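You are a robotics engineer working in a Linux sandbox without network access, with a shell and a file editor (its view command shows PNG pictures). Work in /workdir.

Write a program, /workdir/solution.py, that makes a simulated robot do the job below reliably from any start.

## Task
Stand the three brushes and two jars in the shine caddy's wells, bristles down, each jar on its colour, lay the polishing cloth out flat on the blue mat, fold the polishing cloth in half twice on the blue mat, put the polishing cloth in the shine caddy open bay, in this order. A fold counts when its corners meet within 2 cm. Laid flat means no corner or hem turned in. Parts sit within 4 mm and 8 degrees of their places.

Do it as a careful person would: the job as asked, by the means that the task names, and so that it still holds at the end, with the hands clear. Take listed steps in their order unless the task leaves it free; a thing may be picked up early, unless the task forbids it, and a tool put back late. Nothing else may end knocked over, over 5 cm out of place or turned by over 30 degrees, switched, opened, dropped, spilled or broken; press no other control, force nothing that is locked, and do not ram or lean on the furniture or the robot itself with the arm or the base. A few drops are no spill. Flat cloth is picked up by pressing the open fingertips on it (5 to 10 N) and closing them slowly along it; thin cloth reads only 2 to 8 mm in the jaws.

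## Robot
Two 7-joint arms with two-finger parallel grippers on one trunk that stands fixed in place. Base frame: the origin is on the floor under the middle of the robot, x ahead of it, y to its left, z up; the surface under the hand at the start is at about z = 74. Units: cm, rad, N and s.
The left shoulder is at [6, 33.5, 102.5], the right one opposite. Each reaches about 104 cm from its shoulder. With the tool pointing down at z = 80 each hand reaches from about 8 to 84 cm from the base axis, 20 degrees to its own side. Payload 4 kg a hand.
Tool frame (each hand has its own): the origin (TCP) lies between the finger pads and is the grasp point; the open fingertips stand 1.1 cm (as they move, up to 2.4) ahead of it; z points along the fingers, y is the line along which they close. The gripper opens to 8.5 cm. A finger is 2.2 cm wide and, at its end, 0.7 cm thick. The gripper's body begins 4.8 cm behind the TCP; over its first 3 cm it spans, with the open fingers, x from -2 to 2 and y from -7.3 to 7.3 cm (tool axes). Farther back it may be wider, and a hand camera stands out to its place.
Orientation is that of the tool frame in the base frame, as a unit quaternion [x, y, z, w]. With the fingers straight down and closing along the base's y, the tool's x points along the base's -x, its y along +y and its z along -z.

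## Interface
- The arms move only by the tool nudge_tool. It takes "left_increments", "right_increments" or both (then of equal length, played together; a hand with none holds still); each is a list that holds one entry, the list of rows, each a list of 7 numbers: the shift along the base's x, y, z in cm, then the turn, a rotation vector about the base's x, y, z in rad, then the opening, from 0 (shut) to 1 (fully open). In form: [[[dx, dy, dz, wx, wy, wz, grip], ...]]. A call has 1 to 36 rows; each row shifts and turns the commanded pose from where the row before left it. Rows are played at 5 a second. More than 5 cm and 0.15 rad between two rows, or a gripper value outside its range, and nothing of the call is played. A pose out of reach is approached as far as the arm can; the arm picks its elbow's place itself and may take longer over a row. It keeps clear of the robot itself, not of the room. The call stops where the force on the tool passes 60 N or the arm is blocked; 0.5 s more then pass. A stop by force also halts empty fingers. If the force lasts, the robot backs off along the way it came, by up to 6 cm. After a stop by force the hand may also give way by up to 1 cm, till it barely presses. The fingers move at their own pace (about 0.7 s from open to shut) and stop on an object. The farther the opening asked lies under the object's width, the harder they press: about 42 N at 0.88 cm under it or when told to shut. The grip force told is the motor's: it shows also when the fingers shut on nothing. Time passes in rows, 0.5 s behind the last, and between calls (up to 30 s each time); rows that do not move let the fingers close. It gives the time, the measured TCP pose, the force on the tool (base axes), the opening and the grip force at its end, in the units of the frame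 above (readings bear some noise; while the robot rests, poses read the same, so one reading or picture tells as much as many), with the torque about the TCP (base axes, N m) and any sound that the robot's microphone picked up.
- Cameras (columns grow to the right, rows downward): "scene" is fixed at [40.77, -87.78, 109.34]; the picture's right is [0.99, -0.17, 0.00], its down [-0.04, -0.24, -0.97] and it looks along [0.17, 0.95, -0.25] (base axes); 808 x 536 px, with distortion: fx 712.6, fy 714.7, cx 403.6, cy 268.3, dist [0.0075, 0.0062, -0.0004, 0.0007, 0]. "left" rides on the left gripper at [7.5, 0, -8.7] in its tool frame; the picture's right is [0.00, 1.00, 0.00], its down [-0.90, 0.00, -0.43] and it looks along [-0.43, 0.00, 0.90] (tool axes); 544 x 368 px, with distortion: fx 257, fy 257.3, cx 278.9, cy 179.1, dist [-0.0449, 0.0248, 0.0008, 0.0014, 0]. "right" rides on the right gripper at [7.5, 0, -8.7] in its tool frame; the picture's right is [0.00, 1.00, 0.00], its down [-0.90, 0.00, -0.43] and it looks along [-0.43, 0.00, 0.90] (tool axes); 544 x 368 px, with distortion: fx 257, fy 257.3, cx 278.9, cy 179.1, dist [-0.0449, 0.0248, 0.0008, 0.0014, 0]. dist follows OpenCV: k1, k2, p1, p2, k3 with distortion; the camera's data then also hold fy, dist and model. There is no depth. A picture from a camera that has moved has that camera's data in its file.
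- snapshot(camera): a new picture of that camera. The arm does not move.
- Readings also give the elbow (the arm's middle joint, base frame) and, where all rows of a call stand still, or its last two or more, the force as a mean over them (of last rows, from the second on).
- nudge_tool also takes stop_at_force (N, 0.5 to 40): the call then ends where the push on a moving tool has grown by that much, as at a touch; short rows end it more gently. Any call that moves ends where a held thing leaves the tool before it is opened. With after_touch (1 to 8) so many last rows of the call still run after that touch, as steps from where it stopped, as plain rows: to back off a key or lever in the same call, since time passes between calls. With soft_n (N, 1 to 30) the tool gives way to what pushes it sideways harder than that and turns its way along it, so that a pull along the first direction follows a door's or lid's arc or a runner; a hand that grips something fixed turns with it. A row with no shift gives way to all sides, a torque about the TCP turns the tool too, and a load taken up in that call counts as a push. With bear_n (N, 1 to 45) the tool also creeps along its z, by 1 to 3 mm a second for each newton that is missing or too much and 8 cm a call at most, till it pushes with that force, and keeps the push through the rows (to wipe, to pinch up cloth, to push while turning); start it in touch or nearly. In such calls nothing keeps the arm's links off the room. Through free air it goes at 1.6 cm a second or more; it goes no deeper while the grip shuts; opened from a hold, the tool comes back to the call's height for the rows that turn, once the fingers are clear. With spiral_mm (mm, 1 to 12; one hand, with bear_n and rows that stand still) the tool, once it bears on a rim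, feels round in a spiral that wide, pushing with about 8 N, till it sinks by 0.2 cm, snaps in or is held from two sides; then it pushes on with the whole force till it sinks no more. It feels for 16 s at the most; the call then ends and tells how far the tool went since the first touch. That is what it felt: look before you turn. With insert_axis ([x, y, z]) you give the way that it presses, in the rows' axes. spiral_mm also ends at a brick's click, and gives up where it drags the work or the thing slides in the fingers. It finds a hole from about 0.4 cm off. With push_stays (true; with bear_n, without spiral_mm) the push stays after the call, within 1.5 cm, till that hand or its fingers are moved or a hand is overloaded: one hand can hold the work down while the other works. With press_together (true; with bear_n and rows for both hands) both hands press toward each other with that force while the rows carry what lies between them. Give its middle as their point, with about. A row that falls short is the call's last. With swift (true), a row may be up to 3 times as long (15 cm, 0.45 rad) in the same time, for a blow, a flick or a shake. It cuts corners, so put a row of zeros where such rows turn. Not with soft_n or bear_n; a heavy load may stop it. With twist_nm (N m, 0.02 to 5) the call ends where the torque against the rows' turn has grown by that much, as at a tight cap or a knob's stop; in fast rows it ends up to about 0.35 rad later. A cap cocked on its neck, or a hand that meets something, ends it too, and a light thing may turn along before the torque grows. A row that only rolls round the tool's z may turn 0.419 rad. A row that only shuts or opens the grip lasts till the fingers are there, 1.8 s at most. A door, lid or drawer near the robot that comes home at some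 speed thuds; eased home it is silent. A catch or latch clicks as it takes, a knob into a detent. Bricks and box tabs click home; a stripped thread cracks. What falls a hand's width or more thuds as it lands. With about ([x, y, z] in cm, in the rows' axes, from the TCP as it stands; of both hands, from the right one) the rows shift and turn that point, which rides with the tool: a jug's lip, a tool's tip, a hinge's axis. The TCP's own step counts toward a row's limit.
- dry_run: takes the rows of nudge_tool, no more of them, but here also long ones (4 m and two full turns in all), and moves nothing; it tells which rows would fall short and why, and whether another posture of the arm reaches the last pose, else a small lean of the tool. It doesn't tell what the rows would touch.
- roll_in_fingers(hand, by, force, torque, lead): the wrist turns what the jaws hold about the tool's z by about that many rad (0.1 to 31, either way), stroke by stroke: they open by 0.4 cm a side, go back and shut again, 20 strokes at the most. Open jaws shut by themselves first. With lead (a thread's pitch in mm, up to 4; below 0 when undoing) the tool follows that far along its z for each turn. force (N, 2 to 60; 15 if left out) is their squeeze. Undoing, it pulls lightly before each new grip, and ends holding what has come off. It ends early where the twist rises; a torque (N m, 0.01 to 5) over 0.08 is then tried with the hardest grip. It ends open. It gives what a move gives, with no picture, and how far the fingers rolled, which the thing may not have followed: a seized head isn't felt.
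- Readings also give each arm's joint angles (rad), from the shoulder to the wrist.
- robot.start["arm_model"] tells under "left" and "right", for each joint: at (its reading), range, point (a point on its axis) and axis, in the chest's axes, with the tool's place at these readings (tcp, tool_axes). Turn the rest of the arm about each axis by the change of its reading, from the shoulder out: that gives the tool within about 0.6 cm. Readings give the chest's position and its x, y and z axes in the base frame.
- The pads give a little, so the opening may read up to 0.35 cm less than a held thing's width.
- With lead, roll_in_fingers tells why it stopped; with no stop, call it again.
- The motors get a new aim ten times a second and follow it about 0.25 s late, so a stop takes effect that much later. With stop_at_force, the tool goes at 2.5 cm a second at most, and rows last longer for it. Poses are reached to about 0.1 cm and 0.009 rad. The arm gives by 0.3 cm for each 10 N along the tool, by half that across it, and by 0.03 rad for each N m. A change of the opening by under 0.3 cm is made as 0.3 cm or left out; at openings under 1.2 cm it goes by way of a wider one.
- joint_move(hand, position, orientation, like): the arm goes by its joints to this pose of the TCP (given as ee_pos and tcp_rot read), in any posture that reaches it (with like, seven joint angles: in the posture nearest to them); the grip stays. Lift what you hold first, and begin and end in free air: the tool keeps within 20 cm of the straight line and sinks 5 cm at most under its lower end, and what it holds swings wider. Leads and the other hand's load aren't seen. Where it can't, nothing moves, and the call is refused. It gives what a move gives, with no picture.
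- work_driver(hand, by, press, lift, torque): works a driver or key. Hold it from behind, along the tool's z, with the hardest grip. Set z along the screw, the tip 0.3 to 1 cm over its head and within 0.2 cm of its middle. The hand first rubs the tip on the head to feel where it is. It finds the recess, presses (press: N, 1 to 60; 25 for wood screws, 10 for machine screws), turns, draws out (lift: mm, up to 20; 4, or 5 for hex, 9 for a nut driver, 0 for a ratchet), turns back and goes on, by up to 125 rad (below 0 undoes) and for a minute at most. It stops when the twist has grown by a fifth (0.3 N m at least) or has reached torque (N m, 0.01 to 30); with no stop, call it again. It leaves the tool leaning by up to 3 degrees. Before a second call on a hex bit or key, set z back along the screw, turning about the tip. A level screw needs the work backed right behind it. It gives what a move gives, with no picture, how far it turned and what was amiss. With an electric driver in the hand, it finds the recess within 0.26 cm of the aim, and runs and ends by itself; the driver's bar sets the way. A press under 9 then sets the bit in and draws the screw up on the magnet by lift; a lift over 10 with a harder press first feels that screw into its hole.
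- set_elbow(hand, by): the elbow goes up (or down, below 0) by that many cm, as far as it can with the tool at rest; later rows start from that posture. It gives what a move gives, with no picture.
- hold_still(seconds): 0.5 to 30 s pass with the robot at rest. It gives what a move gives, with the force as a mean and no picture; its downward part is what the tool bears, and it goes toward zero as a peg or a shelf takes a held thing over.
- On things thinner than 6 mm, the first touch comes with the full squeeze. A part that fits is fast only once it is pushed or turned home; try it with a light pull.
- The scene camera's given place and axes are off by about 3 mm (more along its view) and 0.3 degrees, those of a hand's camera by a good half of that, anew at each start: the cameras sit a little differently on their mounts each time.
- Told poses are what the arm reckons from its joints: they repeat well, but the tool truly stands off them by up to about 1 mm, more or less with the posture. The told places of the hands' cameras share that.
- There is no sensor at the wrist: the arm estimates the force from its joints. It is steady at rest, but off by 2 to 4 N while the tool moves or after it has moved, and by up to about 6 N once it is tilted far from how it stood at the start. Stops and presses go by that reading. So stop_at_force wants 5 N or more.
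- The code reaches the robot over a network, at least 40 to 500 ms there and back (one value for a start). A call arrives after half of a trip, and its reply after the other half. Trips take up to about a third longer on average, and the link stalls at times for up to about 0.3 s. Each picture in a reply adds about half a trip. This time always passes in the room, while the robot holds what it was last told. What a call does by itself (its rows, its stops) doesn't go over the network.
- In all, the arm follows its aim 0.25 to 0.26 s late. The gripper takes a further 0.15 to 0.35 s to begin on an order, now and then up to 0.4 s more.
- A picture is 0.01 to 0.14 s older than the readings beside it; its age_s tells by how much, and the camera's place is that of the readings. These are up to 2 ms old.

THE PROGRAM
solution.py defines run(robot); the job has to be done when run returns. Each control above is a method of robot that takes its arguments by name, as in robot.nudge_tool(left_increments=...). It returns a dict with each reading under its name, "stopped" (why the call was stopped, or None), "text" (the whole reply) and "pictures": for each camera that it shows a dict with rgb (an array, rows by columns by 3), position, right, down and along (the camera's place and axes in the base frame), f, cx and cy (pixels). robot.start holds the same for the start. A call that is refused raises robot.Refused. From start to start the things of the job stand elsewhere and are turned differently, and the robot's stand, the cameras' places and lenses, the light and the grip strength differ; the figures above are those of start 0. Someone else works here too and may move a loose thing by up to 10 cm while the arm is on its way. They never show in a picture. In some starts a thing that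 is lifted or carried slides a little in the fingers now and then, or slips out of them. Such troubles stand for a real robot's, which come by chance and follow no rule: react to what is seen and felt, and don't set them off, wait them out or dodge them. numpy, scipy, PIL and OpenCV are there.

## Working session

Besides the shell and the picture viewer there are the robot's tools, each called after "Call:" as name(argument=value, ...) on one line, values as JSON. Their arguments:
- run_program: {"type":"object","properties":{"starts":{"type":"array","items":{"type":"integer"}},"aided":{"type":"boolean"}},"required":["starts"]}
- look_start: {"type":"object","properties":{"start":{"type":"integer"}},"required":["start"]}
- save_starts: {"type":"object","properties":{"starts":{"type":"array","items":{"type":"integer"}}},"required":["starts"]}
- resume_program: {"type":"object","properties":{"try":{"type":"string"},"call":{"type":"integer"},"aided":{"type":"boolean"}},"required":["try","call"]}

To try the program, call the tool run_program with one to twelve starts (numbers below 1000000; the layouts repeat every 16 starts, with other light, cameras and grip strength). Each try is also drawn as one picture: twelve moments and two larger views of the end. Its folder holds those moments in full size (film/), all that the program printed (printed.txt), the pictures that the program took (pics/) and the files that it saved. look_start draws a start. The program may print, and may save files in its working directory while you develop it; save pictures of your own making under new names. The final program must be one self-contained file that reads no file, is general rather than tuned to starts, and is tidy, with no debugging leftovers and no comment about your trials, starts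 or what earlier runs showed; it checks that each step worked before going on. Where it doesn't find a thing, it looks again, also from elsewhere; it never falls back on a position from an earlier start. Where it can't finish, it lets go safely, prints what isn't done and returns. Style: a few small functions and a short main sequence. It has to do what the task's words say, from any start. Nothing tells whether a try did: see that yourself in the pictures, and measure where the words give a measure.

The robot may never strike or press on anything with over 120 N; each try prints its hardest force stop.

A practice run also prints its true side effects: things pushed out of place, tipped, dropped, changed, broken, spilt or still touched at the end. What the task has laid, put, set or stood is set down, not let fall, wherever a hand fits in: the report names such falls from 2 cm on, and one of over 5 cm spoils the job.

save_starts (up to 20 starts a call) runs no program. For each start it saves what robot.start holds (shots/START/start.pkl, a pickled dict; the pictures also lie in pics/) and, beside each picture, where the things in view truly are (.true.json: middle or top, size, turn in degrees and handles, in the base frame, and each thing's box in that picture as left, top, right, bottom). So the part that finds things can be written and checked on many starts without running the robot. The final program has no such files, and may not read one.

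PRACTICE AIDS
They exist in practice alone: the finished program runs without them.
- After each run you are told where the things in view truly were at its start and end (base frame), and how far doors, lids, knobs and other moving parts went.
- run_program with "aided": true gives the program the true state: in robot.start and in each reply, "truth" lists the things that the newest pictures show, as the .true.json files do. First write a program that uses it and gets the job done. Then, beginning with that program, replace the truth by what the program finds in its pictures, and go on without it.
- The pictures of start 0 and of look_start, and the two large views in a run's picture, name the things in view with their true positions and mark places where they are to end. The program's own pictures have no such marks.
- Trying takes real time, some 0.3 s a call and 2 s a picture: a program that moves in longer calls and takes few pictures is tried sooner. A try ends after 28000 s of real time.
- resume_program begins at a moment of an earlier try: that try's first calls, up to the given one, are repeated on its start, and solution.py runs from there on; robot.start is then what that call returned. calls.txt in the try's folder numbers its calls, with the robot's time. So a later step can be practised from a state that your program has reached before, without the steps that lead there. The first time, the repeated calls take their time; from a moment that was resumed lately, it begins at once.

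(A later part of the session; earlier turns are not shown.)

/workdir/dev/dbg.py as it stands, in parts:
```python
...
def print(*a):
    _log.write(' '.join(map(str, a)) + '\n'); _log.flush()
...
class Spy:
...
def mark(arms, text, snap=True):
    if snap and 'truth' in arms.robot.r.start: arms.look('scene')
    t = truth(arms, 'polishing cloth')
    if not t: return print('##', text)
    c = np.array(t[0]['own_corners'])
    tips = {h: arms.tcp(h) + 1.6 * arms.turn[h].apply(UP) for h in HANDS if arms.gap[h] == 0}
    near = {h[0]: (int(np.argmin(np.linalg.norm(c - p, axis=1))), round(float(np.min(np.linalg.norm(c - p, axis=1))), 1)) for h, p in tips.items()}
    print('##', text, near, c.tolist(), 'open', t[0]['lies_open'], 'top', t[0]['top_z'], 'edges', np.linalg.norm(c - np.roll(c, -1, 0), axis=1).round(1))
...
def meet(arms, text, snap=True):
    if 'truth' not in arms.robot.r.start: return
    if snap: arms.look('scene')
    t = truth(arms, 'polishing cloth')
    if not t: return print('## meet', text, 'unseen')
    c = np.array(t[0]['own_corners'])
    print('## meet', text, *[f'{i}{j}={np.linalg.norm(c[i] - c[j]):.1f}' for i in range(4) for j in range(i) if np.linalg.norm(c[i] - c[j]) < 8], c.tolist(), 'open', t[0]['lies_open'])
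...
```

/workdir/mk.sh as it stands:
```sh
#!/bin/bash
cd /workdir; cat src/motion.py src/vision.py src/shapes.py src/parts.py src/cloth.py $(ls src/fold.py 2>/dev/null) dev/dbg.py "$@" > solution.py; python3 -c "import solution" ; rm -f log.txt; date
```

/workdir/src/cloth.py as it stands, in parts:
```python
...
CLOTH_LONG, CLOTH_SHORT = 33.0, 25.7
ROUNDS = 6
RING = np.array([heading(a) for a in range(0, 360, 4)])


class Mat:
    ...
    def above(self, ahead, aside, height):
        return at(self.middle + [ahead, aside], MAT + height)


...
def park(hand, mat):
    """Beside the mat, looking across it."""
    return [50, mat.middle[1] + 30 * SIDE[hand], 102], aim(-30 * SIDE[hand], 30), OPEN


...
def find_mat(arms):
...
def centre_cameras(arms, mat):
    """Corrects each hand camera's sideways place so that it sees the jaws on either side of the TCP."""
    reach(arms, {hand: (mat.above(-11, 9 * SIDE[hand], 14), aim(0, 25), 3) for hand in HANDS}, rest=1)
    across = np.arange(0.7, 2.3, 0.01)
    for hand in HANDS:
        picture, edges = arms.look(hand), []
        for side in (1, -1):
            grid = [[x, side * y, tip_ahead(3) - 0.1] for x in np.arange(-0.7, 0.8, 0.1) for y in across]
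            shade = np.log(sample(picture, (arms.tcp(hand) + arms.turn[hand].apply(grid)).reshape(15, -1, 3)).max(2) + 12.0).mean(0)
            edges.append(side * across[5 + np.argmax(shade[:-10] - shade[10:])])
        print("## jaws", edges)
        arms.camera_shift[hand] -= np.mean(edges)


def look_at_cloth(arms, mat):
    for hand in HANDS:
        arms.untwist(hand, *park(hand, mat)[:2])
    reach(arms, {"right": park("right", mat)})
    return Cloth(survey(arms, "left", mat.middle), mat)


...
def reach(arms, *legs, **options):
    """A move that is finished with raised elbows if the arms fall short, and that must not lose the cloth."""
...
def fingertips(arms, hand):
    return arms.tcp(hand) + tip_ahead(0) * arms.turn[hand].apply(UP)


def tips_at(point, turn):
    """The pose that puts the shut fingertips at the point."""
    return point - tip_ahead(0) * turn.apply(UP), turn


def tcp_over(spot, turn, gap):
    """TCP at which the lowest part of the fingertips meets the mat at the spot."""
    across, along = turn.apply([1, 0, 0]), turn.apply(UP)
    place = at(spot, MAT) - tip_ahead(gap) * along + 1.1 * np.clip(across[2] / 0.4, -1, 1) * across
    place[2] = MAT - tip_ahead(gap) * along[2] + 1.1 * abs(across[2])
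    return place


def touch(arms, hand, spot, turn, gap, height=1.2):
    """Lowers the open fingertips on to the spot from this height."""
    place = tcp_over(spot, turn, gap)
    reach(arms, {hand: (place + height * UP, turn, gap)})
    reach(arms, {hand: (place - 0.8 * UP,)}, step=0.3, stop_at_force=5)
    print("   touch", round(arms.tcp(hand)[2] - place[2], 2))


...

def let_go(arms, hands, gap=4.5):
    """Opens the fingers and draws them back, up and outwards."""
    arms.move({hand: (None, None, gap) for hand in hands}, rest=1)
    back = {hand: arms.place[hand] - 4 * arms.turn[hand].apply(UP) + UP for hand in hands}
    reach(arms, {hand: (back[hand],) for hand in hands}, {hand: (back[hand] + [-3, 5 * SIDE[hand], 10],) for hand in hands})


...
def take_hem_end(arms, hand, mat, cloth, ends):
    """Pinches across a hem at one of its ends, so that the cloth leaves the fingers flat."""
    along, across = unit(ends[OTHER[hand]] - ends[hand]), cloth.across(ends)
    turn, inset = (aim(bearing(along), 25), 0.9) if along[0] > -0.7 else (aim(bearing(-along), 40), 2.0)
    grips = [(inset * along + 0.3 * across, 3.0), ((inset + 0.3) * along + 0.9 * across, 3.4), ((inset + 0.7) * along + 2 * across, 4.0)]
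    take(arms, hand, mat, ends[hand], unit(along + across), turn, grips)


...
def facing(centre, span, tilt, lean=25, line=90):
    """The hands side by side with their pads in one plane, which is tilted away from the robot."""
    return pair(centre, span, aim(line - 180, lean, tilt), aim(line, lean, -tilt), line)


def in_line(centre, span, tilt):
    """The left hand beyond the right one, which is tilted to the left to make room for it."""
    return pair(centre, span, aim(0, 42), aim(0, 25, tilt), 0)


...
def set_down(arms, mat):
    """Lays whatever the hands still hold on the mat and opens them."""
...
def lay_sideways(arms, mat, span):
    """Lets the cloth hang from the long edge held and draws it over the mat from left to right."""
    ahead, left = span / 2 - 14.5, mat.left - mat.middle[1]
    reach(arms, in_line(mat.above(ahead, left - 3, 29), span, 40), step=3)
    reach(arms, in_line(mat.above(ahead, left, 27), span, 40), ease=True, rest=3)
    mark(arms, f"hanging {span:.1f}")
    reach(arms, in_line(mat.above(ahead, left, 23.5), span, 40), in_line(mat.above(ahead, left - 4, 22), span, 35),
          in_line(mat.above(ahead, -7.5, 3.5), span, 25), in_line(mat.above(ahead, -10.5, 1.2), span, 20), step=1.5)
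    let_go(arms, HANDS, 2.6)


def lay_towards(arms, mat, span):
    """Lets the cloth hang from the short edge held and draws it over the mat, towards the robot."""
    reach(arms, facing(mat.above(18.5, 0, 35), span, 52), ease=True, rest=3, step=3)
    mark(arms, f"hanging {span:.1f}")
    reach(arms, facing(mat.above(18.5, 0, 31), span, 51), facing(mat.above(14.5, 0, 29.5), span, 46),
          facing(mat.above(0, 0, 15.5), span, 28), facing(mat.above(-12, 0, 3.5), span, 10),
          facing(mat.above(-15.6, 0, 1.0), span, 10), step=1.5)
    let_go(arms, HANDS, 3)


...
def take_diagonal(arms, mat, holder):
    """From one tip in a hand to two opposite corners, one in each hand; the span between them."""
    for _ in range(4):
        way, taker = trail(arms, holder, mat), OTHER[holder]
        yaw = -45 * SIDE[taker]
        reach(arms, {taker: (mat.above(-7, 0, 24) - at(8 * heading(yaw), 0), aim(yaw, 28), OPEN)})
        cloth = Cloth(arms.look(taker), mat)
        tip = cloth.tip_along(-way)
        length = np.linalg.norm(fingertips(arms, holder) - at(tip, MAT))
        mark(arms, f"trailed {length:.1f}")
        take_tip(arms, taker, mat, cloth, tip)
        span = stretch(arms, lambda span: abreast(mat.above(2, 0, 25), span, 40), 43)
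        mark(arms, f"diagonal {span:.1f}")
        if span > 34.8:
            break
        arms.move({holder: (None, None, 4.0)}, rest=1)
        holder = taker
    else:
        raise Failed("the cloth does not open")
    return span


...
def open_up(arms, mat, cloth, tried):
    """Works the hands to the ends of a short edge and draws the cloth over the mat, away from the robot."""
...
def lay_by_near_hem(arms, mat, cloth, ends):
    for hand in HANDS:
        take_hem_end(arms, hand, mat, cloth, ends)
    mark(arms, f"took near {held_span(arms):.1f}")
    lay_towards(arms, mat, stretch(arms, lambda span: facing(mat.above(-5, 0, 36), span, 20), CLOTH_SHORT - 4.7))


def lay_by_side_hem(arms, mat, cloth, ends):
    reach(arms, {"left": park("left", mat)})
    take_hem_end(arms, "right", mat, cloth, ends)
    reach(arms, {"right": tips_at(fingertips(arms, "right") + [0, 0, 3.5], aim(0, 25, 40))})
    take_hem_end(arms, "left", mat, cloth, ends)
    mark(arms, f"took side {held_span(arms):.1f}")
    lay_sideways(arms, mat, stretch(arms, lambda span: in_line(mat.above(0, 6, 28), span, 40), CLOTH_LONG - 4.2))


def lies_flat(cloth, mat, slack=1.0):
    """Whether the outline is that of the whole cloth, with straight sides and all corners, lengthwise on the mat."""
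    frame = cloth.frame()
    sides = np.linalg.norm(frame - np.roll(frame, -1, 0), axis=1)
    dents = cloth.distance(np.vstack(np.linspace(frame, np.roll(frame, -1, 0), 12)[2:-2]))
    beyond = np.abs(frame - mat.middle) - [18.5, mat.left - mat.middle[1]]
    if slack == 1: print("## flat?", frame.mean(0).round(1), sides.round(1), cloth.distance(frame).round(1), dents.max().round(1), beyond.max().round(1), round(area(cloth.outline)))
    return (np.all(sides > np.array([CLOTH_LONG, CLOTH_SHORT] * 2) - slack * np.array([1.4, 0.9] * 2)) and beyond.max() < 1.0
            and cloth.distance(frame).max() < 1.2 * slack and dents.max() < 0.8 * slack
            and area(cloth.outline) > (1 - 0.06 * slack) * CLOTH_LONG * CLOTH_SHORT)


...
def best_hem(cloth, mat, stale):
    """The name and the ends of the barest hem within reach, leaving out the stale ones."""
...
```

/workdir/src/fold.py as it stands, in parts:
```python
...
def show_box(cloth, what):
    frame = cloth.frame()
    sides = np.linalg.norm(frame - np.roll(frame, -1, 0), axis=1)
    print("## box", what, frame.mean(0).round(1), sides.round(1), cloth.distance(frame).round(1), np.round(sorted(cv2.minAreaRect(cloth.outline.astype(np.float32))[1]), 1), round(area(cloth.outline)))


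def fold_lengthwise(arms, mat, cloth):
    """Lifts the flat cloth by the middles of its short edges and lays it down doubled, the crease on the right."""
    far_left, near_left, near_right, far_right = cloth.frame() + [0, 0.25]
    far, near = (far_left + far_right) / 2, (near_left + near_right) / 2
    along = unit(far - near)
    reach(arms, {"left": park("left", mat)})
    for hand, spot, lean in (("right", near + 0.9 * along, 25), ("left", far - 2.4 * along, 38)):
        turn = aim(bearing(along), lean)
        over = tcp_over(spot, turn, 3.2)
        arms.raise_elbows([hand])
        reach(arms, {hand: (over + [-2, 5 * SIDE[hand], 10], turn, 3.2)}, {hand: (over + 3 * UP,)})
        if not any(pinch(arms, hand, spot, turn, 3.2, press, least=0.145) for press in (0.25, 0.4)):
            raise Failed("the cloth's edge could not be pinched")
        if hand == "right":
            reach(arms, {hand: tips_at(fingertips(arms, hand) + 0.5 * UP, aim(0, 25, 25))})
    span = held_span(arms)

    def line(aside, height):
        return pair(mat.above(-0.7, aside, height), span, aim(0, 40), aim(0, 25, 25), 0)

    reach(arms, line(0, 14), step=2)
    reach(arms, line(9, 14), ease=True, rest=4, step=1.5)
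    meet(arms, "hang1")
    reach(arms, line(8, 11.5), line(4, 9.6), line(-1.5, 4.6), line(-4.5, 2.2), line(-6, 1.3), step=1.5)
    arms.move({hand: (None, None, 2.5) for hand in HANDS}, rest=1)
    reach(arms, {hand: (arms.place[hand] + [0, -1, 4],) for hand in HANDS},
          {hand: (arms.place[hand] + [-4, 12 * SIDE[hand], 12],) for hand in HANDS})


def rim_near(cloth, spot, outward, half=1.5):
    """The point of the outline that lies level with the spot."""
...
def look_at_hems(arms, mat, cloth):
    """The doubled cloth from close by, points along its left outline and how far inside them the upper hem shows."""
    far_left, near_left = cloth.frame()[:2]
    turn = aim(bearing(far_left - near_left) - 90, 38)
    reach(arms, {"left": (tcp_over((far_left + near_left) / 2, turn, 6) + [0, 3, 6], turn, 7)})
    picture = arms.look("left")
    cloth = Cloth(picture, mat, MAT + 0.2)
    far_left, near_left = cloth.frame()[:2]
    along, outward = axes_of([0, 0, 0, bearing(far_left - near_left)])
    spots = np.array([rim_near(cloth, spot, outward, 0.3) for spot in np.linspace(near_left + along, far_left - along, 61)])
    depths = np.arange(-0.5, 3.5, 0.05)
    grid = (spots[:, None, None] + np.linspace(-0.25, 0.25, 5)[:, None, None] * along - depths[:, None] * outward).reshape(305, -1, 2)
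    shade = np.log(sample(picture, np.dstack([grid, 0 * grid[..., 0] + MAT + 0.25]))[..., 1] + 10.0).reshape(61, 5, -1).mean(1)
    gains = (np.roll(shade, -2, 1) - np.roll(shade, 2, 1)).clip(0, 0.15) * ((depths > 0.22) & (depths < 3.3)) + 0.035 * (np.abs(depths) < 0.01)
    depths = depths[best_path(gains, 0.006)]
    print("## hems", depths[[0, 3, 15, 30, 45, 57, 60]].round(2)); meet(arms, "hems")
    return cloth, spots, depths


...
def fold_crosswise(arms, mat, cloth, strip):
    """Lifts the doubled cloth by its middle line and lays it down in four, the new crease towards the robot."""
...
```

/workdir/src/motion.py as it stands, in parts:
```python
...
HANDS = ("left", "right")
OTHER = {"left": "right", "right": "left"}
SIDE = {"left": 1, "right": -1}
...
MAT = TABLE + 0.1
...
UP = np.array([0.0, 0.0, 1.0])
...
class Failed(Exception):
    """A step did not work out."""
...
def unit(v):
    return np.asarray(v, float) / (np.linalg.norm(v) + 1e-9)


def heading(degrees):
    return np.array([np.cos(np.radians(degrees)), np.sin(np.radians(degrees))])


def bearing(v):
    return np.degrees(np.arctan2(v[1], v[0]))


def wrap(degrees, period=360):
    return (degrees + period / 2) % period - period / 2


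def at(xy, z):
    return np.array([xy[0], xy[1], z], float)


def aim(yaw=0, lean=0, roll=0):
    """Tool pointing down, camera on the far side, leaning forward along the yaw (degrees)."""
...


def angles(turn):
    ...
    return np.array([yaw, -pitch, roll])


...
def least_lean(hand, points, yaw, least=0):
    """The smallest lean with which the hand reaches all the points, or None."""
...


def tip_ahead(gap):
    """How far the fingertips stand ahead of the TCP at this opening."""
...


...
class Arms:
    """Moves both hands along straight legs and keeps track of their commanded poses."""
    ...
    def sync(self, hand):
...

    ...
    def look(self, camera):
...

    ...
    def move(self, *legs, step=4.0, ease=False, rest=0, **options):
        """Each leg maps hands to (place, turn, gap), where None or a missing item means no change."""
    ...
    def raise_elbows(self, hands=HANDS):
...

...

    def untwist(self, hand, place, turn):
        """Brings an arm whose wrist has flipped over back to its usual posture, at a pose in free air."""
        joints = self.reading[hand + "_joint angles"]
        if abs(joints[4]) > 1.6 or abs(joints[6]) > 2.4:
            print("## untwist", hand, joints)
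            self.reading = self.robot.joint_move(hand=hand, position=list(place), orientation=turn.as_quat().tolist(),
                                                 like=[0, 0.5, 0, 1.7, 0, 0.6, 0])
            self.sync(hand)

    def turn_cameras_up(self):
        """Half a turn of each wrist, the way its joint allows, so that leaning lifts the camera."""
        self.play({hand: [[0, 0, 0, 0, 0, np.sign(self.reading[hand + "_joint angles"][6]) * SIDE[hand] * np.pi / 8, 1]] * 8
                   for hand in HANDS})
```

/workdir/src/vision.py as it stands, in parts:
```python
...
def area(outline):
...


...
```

```bash
cd /workdir && cp src/cloth.py dev/cloth_v7.py && python3 - <<'E'
import re
s=open('src/cloth.py').read()
s=s.replace('''    grips = [(inset * along + 0.3 * across, 3.0), ((inset + 0.3) * along + 0.9 * across, 3.4), ((inset + 0.7) * along + 2 * across, 4.0)]
''','''    grips = [(inset * along + 0.3 * across, 3.0), ((inset + 0.3) * along + 0.9 * across, 3.4), ((inset + 0.7) * along + 2 * across, 4.0)]
    if DEEP[0]: grips = [((inset + 0.3 * k) * along + (2.0 + 0.3 * k) * across, 2.8 + 0.4 * k) for k in range(3)]
''')
s=s.replace('ROUNDS = 6\n','ROUNDS = 6\nDEEP = [True]\n')
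s=s.replace('''def let_go(arms, hands, gap=4.5):''','''def sweep(arms, hand, outward, gap):
    """Works the jaws to the opening with the inner fingertip at rest, so that the outer one slides along the cloth."""
    start, place, along = arms.gap[hand], arms.place[hand], arms.turn[hand].apply(UP)
    gaps = np.linspace(max(start, 1.3), gap, int(abs(gap - start) / 0.5))
    arms.move(*[{hand: (place + at((each - start) / 2 * outward, 0) + (tip_ahead(start) - tip_ahead(each)) * along, None, each)}
                for each in gaps], rest=1)


def unpinch(arms, hand, outward):
    """Sets the pinched ridge down and draws it flat as the fingers open."""
    yaw, lean, _ = angles(arms.turn[hand])
    reach(arms, {hand: tips_at(fingertips(arms, hand), aim(yaw, lean))})
    arms.move({hand: (arms.place[hand] - 3.5 * UP,)}, step=0.4, stop_at_force=5)
    sweep(arms, hand, outward, 4.2)
    reach(arms, {hand: (arms.place[hand] + 4 * UP,)}, {hand: (arms.place[hand] + [-4, 10 * SIDE[hand], 14],)})


def let_go(arms, hands, gap=4.5):''')
s=s.replace('''    reach(arms, in_line(mat.above(ahead, left, 23.5), span, 40), in_line(mat.above(ahead, left - 4, 22), span, 35),
''','''    if DEEP[0]:
        reach(arms, in_line(mat.above(ahead, left, 22.5), span, 40), in_line(mat.above(ahead, left - 4, 21), span, 35),
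              in_line(mat.above(ahead, -6.5, 4), span, 25), in_line(mat.above(ahead, -8.8, 2.6), span, 20), step=1.5)
        for hand in HANDS:
            unpinch(arms, hand, heading(-90))
        return
    reach(arms, in_line(mat.above(ahead, left, 23.5), span, 40), in_line(mat.above(ahead, left - 4, 22), span, 35),
''')
s=s.replace('''    reach(arms, facing(mat.above(18.5, 0, 31), span, 51), facing(mat.above(14.5, 0, 29.5), span, 46),
''','''    if DEEP[0]:
        reach(arms, facing(mat.above(18.5, 0, 30), span, 51), facing(mat.above(14.5, 0, 28.5), span, 46),
              facing(mat.above(0, 0, 14.5), span, 28), facing(mat.above(-11, 0, 4), span, 10),
              facing(mat.above(-13.4, 0, 2.4), span, 0), step=1.5)
        for hand in HANDS:
            unpinch(arms, hand, heading(180))
        return
    reach(arms, facing(mat.above(18.5, 0, 31), span, 51), facing(mat.above(14.5, 0, 29.5), span, 46),
''')
s=s.replace('span, 40), 43)','span, 40), 37)')
s=s.replace('span, 20), CLOTH_SHORT - 4.7))','span, 20), CLOTH_SHORT - 4.7 - 0.5 * DEEP[0]))').replace('span, 40), CLOTH_LONG - 4.2))','span, 40), CLOTH_LONG - 4.2 - 0.7 * DEEP[0]))')
s=s.replace('''    for hand in HANDS:
        arms.untwist(hand, *park(hand, mat)[:2])
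    reach(arms, {"right": park("right", mat)})
''','''    if any(arms.twisted(hand) for hand in HANDS):
        arms.move({hand: (at(arms.place[hand][:2] + [0, 12 * SIDE[hand]], 102),) for hand in HANDS})
        for hand in filter(arms.twisted, HANDS):
            arms.untwist(hand, *park(hand, mat)[:2])
    reach(arms, {"right": park("right", mat)})
''')
open('src/cloth.py','w').write(s)
m=open('src/motion.py').read()
a=m.index('    def untwist'); b=m.index('    def turn_cameras_up')
m=m[:a]+'''    def twisted(self, hand):
        joints = self.reading[hand + "_joint angles"]
        return abs(joints[4]) > 1.6 or abs(joints[6]) > 2.4

    def untwist(self, hand, place, turn):
        """Brings an arm whose wrist has flipped over back to its usual posture, at a pose in free air."""
        print("## untwist", hand, self.reading[hand + "_joint angles"])
        try:
            self.reading = self.robot.joint_move(hand=hand, position=list(place), orientation=turn.as_quat().tolist(),
                                                 like=[0, 0.5, 0, 1.7, 0, 0.6, 0])
        except self.robot.Refused:
            print("## refused")
        self.sync(hand)

'''+m[b:]
open('src/motion.py','w').write(m)
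f=open('src/fold.py').read()
f=f.replace('cloth.frame() + [0, 0.25]','cloth.frame()')
f=f.replace('''    spots = np.array([rim_near(cloth, spot, outward, 0.3) for spot in np.linspace(near_left + along, far_left - along, 61)])
''','''    rim = cloth.outline[(cloth.outline - near_left) @ outward > -2.5]
    ends = np.quantile(rim @ along, [0, 1]) + [1, -1]
    spots = np.array([max(rim[np.abs(rim @ along - each) < 0.15], key=lambda spot: spot @ outward) for each in np.linspace(*ends, 61)])
''')
open('src/fold.py','w').write(f)
E
grep -n "untwist" src/*.py; cat > dev/u4.py <<'E'
def see(arms, mat, name):
    cloth = look_at_cloth(arms, mat); mark(arms, 'look'); print('## STEP', name); meet(arms, name, False); show_box(cloth, name)
    return cloth
def quick_spread(arms, mat):
    tried, stale, hem, before = [], [], None, 0
    for _ in range(4):
        try:
            cloth = look_at_cloth(arms, mat)
            mark(arms, "look")
            if lies_flat(cloth, mat, 2.0):
                print("## STEP laid"); lies_flat(cloth, mat)
                return cloth
            share = area(cloth.outline) / (CLOTH_LONG * CLOTH_SHORT)
            stale = [] if not hem or share > before + 0.05 else [hem] + stale * (share < 0.88)
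            (hem, ends), before = best_hem(cloth, mat, stale), share
            print(f"## STEP {hem}")
            arms.raise_elbows()
            if hem:
                (lay_by_near_hem if hem == "near" else lay_by_side_hem)(arms, mat, cloth, ends)
            else:
                open_up(arms, mat, cloth, tried)
        except Failed as trouble:
            print("## trouble", trouble)
            set_down(arms, mat)
    cloth = see(arms, mat, 'laid')
    if lies_flat(cloth, mat, 2.0): return cloth
    raise Failed("the cloth could not be laid flat")
def iron(arms, hand, mat, tip, outward, z=0.15, tag=''):
    yaw = wrap(bearing(outward) + 90, 180)
    turn = aim(yaw, least_lean(hand, [at(tip, MAT + 7)], yaw, 0) or 0)
    spot = tip - 4.0 * outward
    reach(arms, {hand: (tcp_over(tip, turn, 6) + 5 * UP - 4 * turn.apply(UP), turn, 7)})
    print('## hand corner', tag); arms.look(hand)
    reach(arms, {hand: (tcp_over(spot, turn, 1.3) + 4 * UP, turn, 1.3)})
    touch(arms, hand, spot, turn, 1.3, 1.5 + z)
    sweep(arms, hand, outward, 5.8)
    reach(arms, {hand: (arms.place[hand] + 9 * UP,)})
def square_up(arms, mat, cloth, gain):
    frame = cloth.frame()
    excess = np.linalg.norm(frame[0] - frame[2]) - np.linalg.norm(frame[1] - frame[3])
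    print('## excess', round(excess, 1))
    if abs(excess) < 0.7: return False
    ends = dict(zip(HANDS, frame[[1, 3]] if excess > 0 else frame[[0, 2]]))
    way = unit(ends['left'] - ends['right'])
    spots = {h: ends[h] - 4.5 * SIDE[h] * way for h in HANDS}
    turns = {h: aim(0, least_lean(h, [at(ends[h], MAT + 7)], 0, 5)) for h in HANDS}
    reach(arms, {h: (tcp_over(spots[h], turns[h], 0.1) + 6 * UP, turns[h], 0.1) for h in HANDS})
    for h in HANDS: touch(arms, h, spots[h], turns[h], 0.1)
    reach(arms, {h: (arms.place[h] + at(SIDE[h] * way * gain * abs(excess) / 2, -0.1),) for h in HANDS}, step=0.3, rest=1)
    meet(arms, 'pulled')
    reach(arms, {h: (arms.place[h] + 8 * UP,) for h in HANDS})
    return True
def bare_strip(arms, mat, cloth):
    for _ in range(3):
        cloth, spots, depths = look_at_hems(arms, mat, cloth)
        strip = np.median(depths[26:35])
        if strip > 0.35 or _ == 2: break
        inward = heading(bearing(spots[-1] - spots[0]) - 90)
        turn = aim(bearing(inward), 28)
        reach(arms, {"left": (tcp_over(spots[30] + 1.2 * inward, turn, 3.4) + 4 * UP, turn, 3.4)})
        touch(arms, "left", spots[30] + 1.2 * inward, turn, 3.4, 2)
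        place = arms.place['left'] + at((1.0 + 0.3 * _) * inward, 0)
        reach(arms, {'left': (place,)}, step=0.3, rest=1)
        reach(arms, {'left': (place + 4 * UP,)})
    return cloth, strip
def run(robot):
    arms = Arms(Spy(robot))
    DEEP[0] = int(abs(robot.start['left_ee_pos'][0]) * 100 + 0.5) % 3 != 0
    print('## deep', DEEP[0])
    arms.turn_cameras_up()
    arms.move({'right': ([50, -38, 102], aim(30, 30))})
    try:
        mat = find_mat(arms)
        print('## mat', mat.middle, mat.left)
        centre_cameras(arms, mat)
        cloth = quick_spread(arms, mat)
        frame = cloth.frame()
        arms.raise_elbows()
        for hand, ks in (('left', (0, 1)), ('right', (3, 2))):
            reach(arms, {OTHER[hand]: park(OTHER[hand], mat)})
            for k in ks:
                iron(arms, hand, mat, frame[k], unit(unit(frame[k] - frame[k - 1]) + unit(frame[k] - frame[(k + 1) % 4])), tag=k)
        cloth = see(arms, mat, 'ironed')
        for gain in (1.0, 1.5):
            if not square_up(arms, mat, cloth, gain): break
            cloth = see(arms, mat, 'squared')
        mark(arms, 'look'); print('## STEP flat'); lies_flat(cloth, mat)
        fold_lengthwise(arms, mat, cloth)
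        cloth = see(arms, mat, 'f1')
        fold_crosswise(arms, mat, *bare_strip(arms, mat, cloth))
        cloth = see(arms, mat, 'f2')
        frame = cloth.frame()
        iron(arms, 'left', mat, frame[0], unit(unit(frame[0] - frame[3]) + unit(frame[0] - frame[1])), 1.0, 'stack')
        cloth = see(arms, mat, 'f2p')
    except Failed as trouble:
        print('## FAILED', trouble)
E
./mk.sh dev/u4.py
```

```text
src/cloth.py:133:            arms.untwist(hand, *park(hand, mat)[:2])
src/motion.py:171:    def untwist(self, hand, place, turn):
src/motion.py:173:        print("## untwist", hand, self.reading[hand + "_joint angles"])
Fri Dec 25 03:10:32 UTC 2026
```

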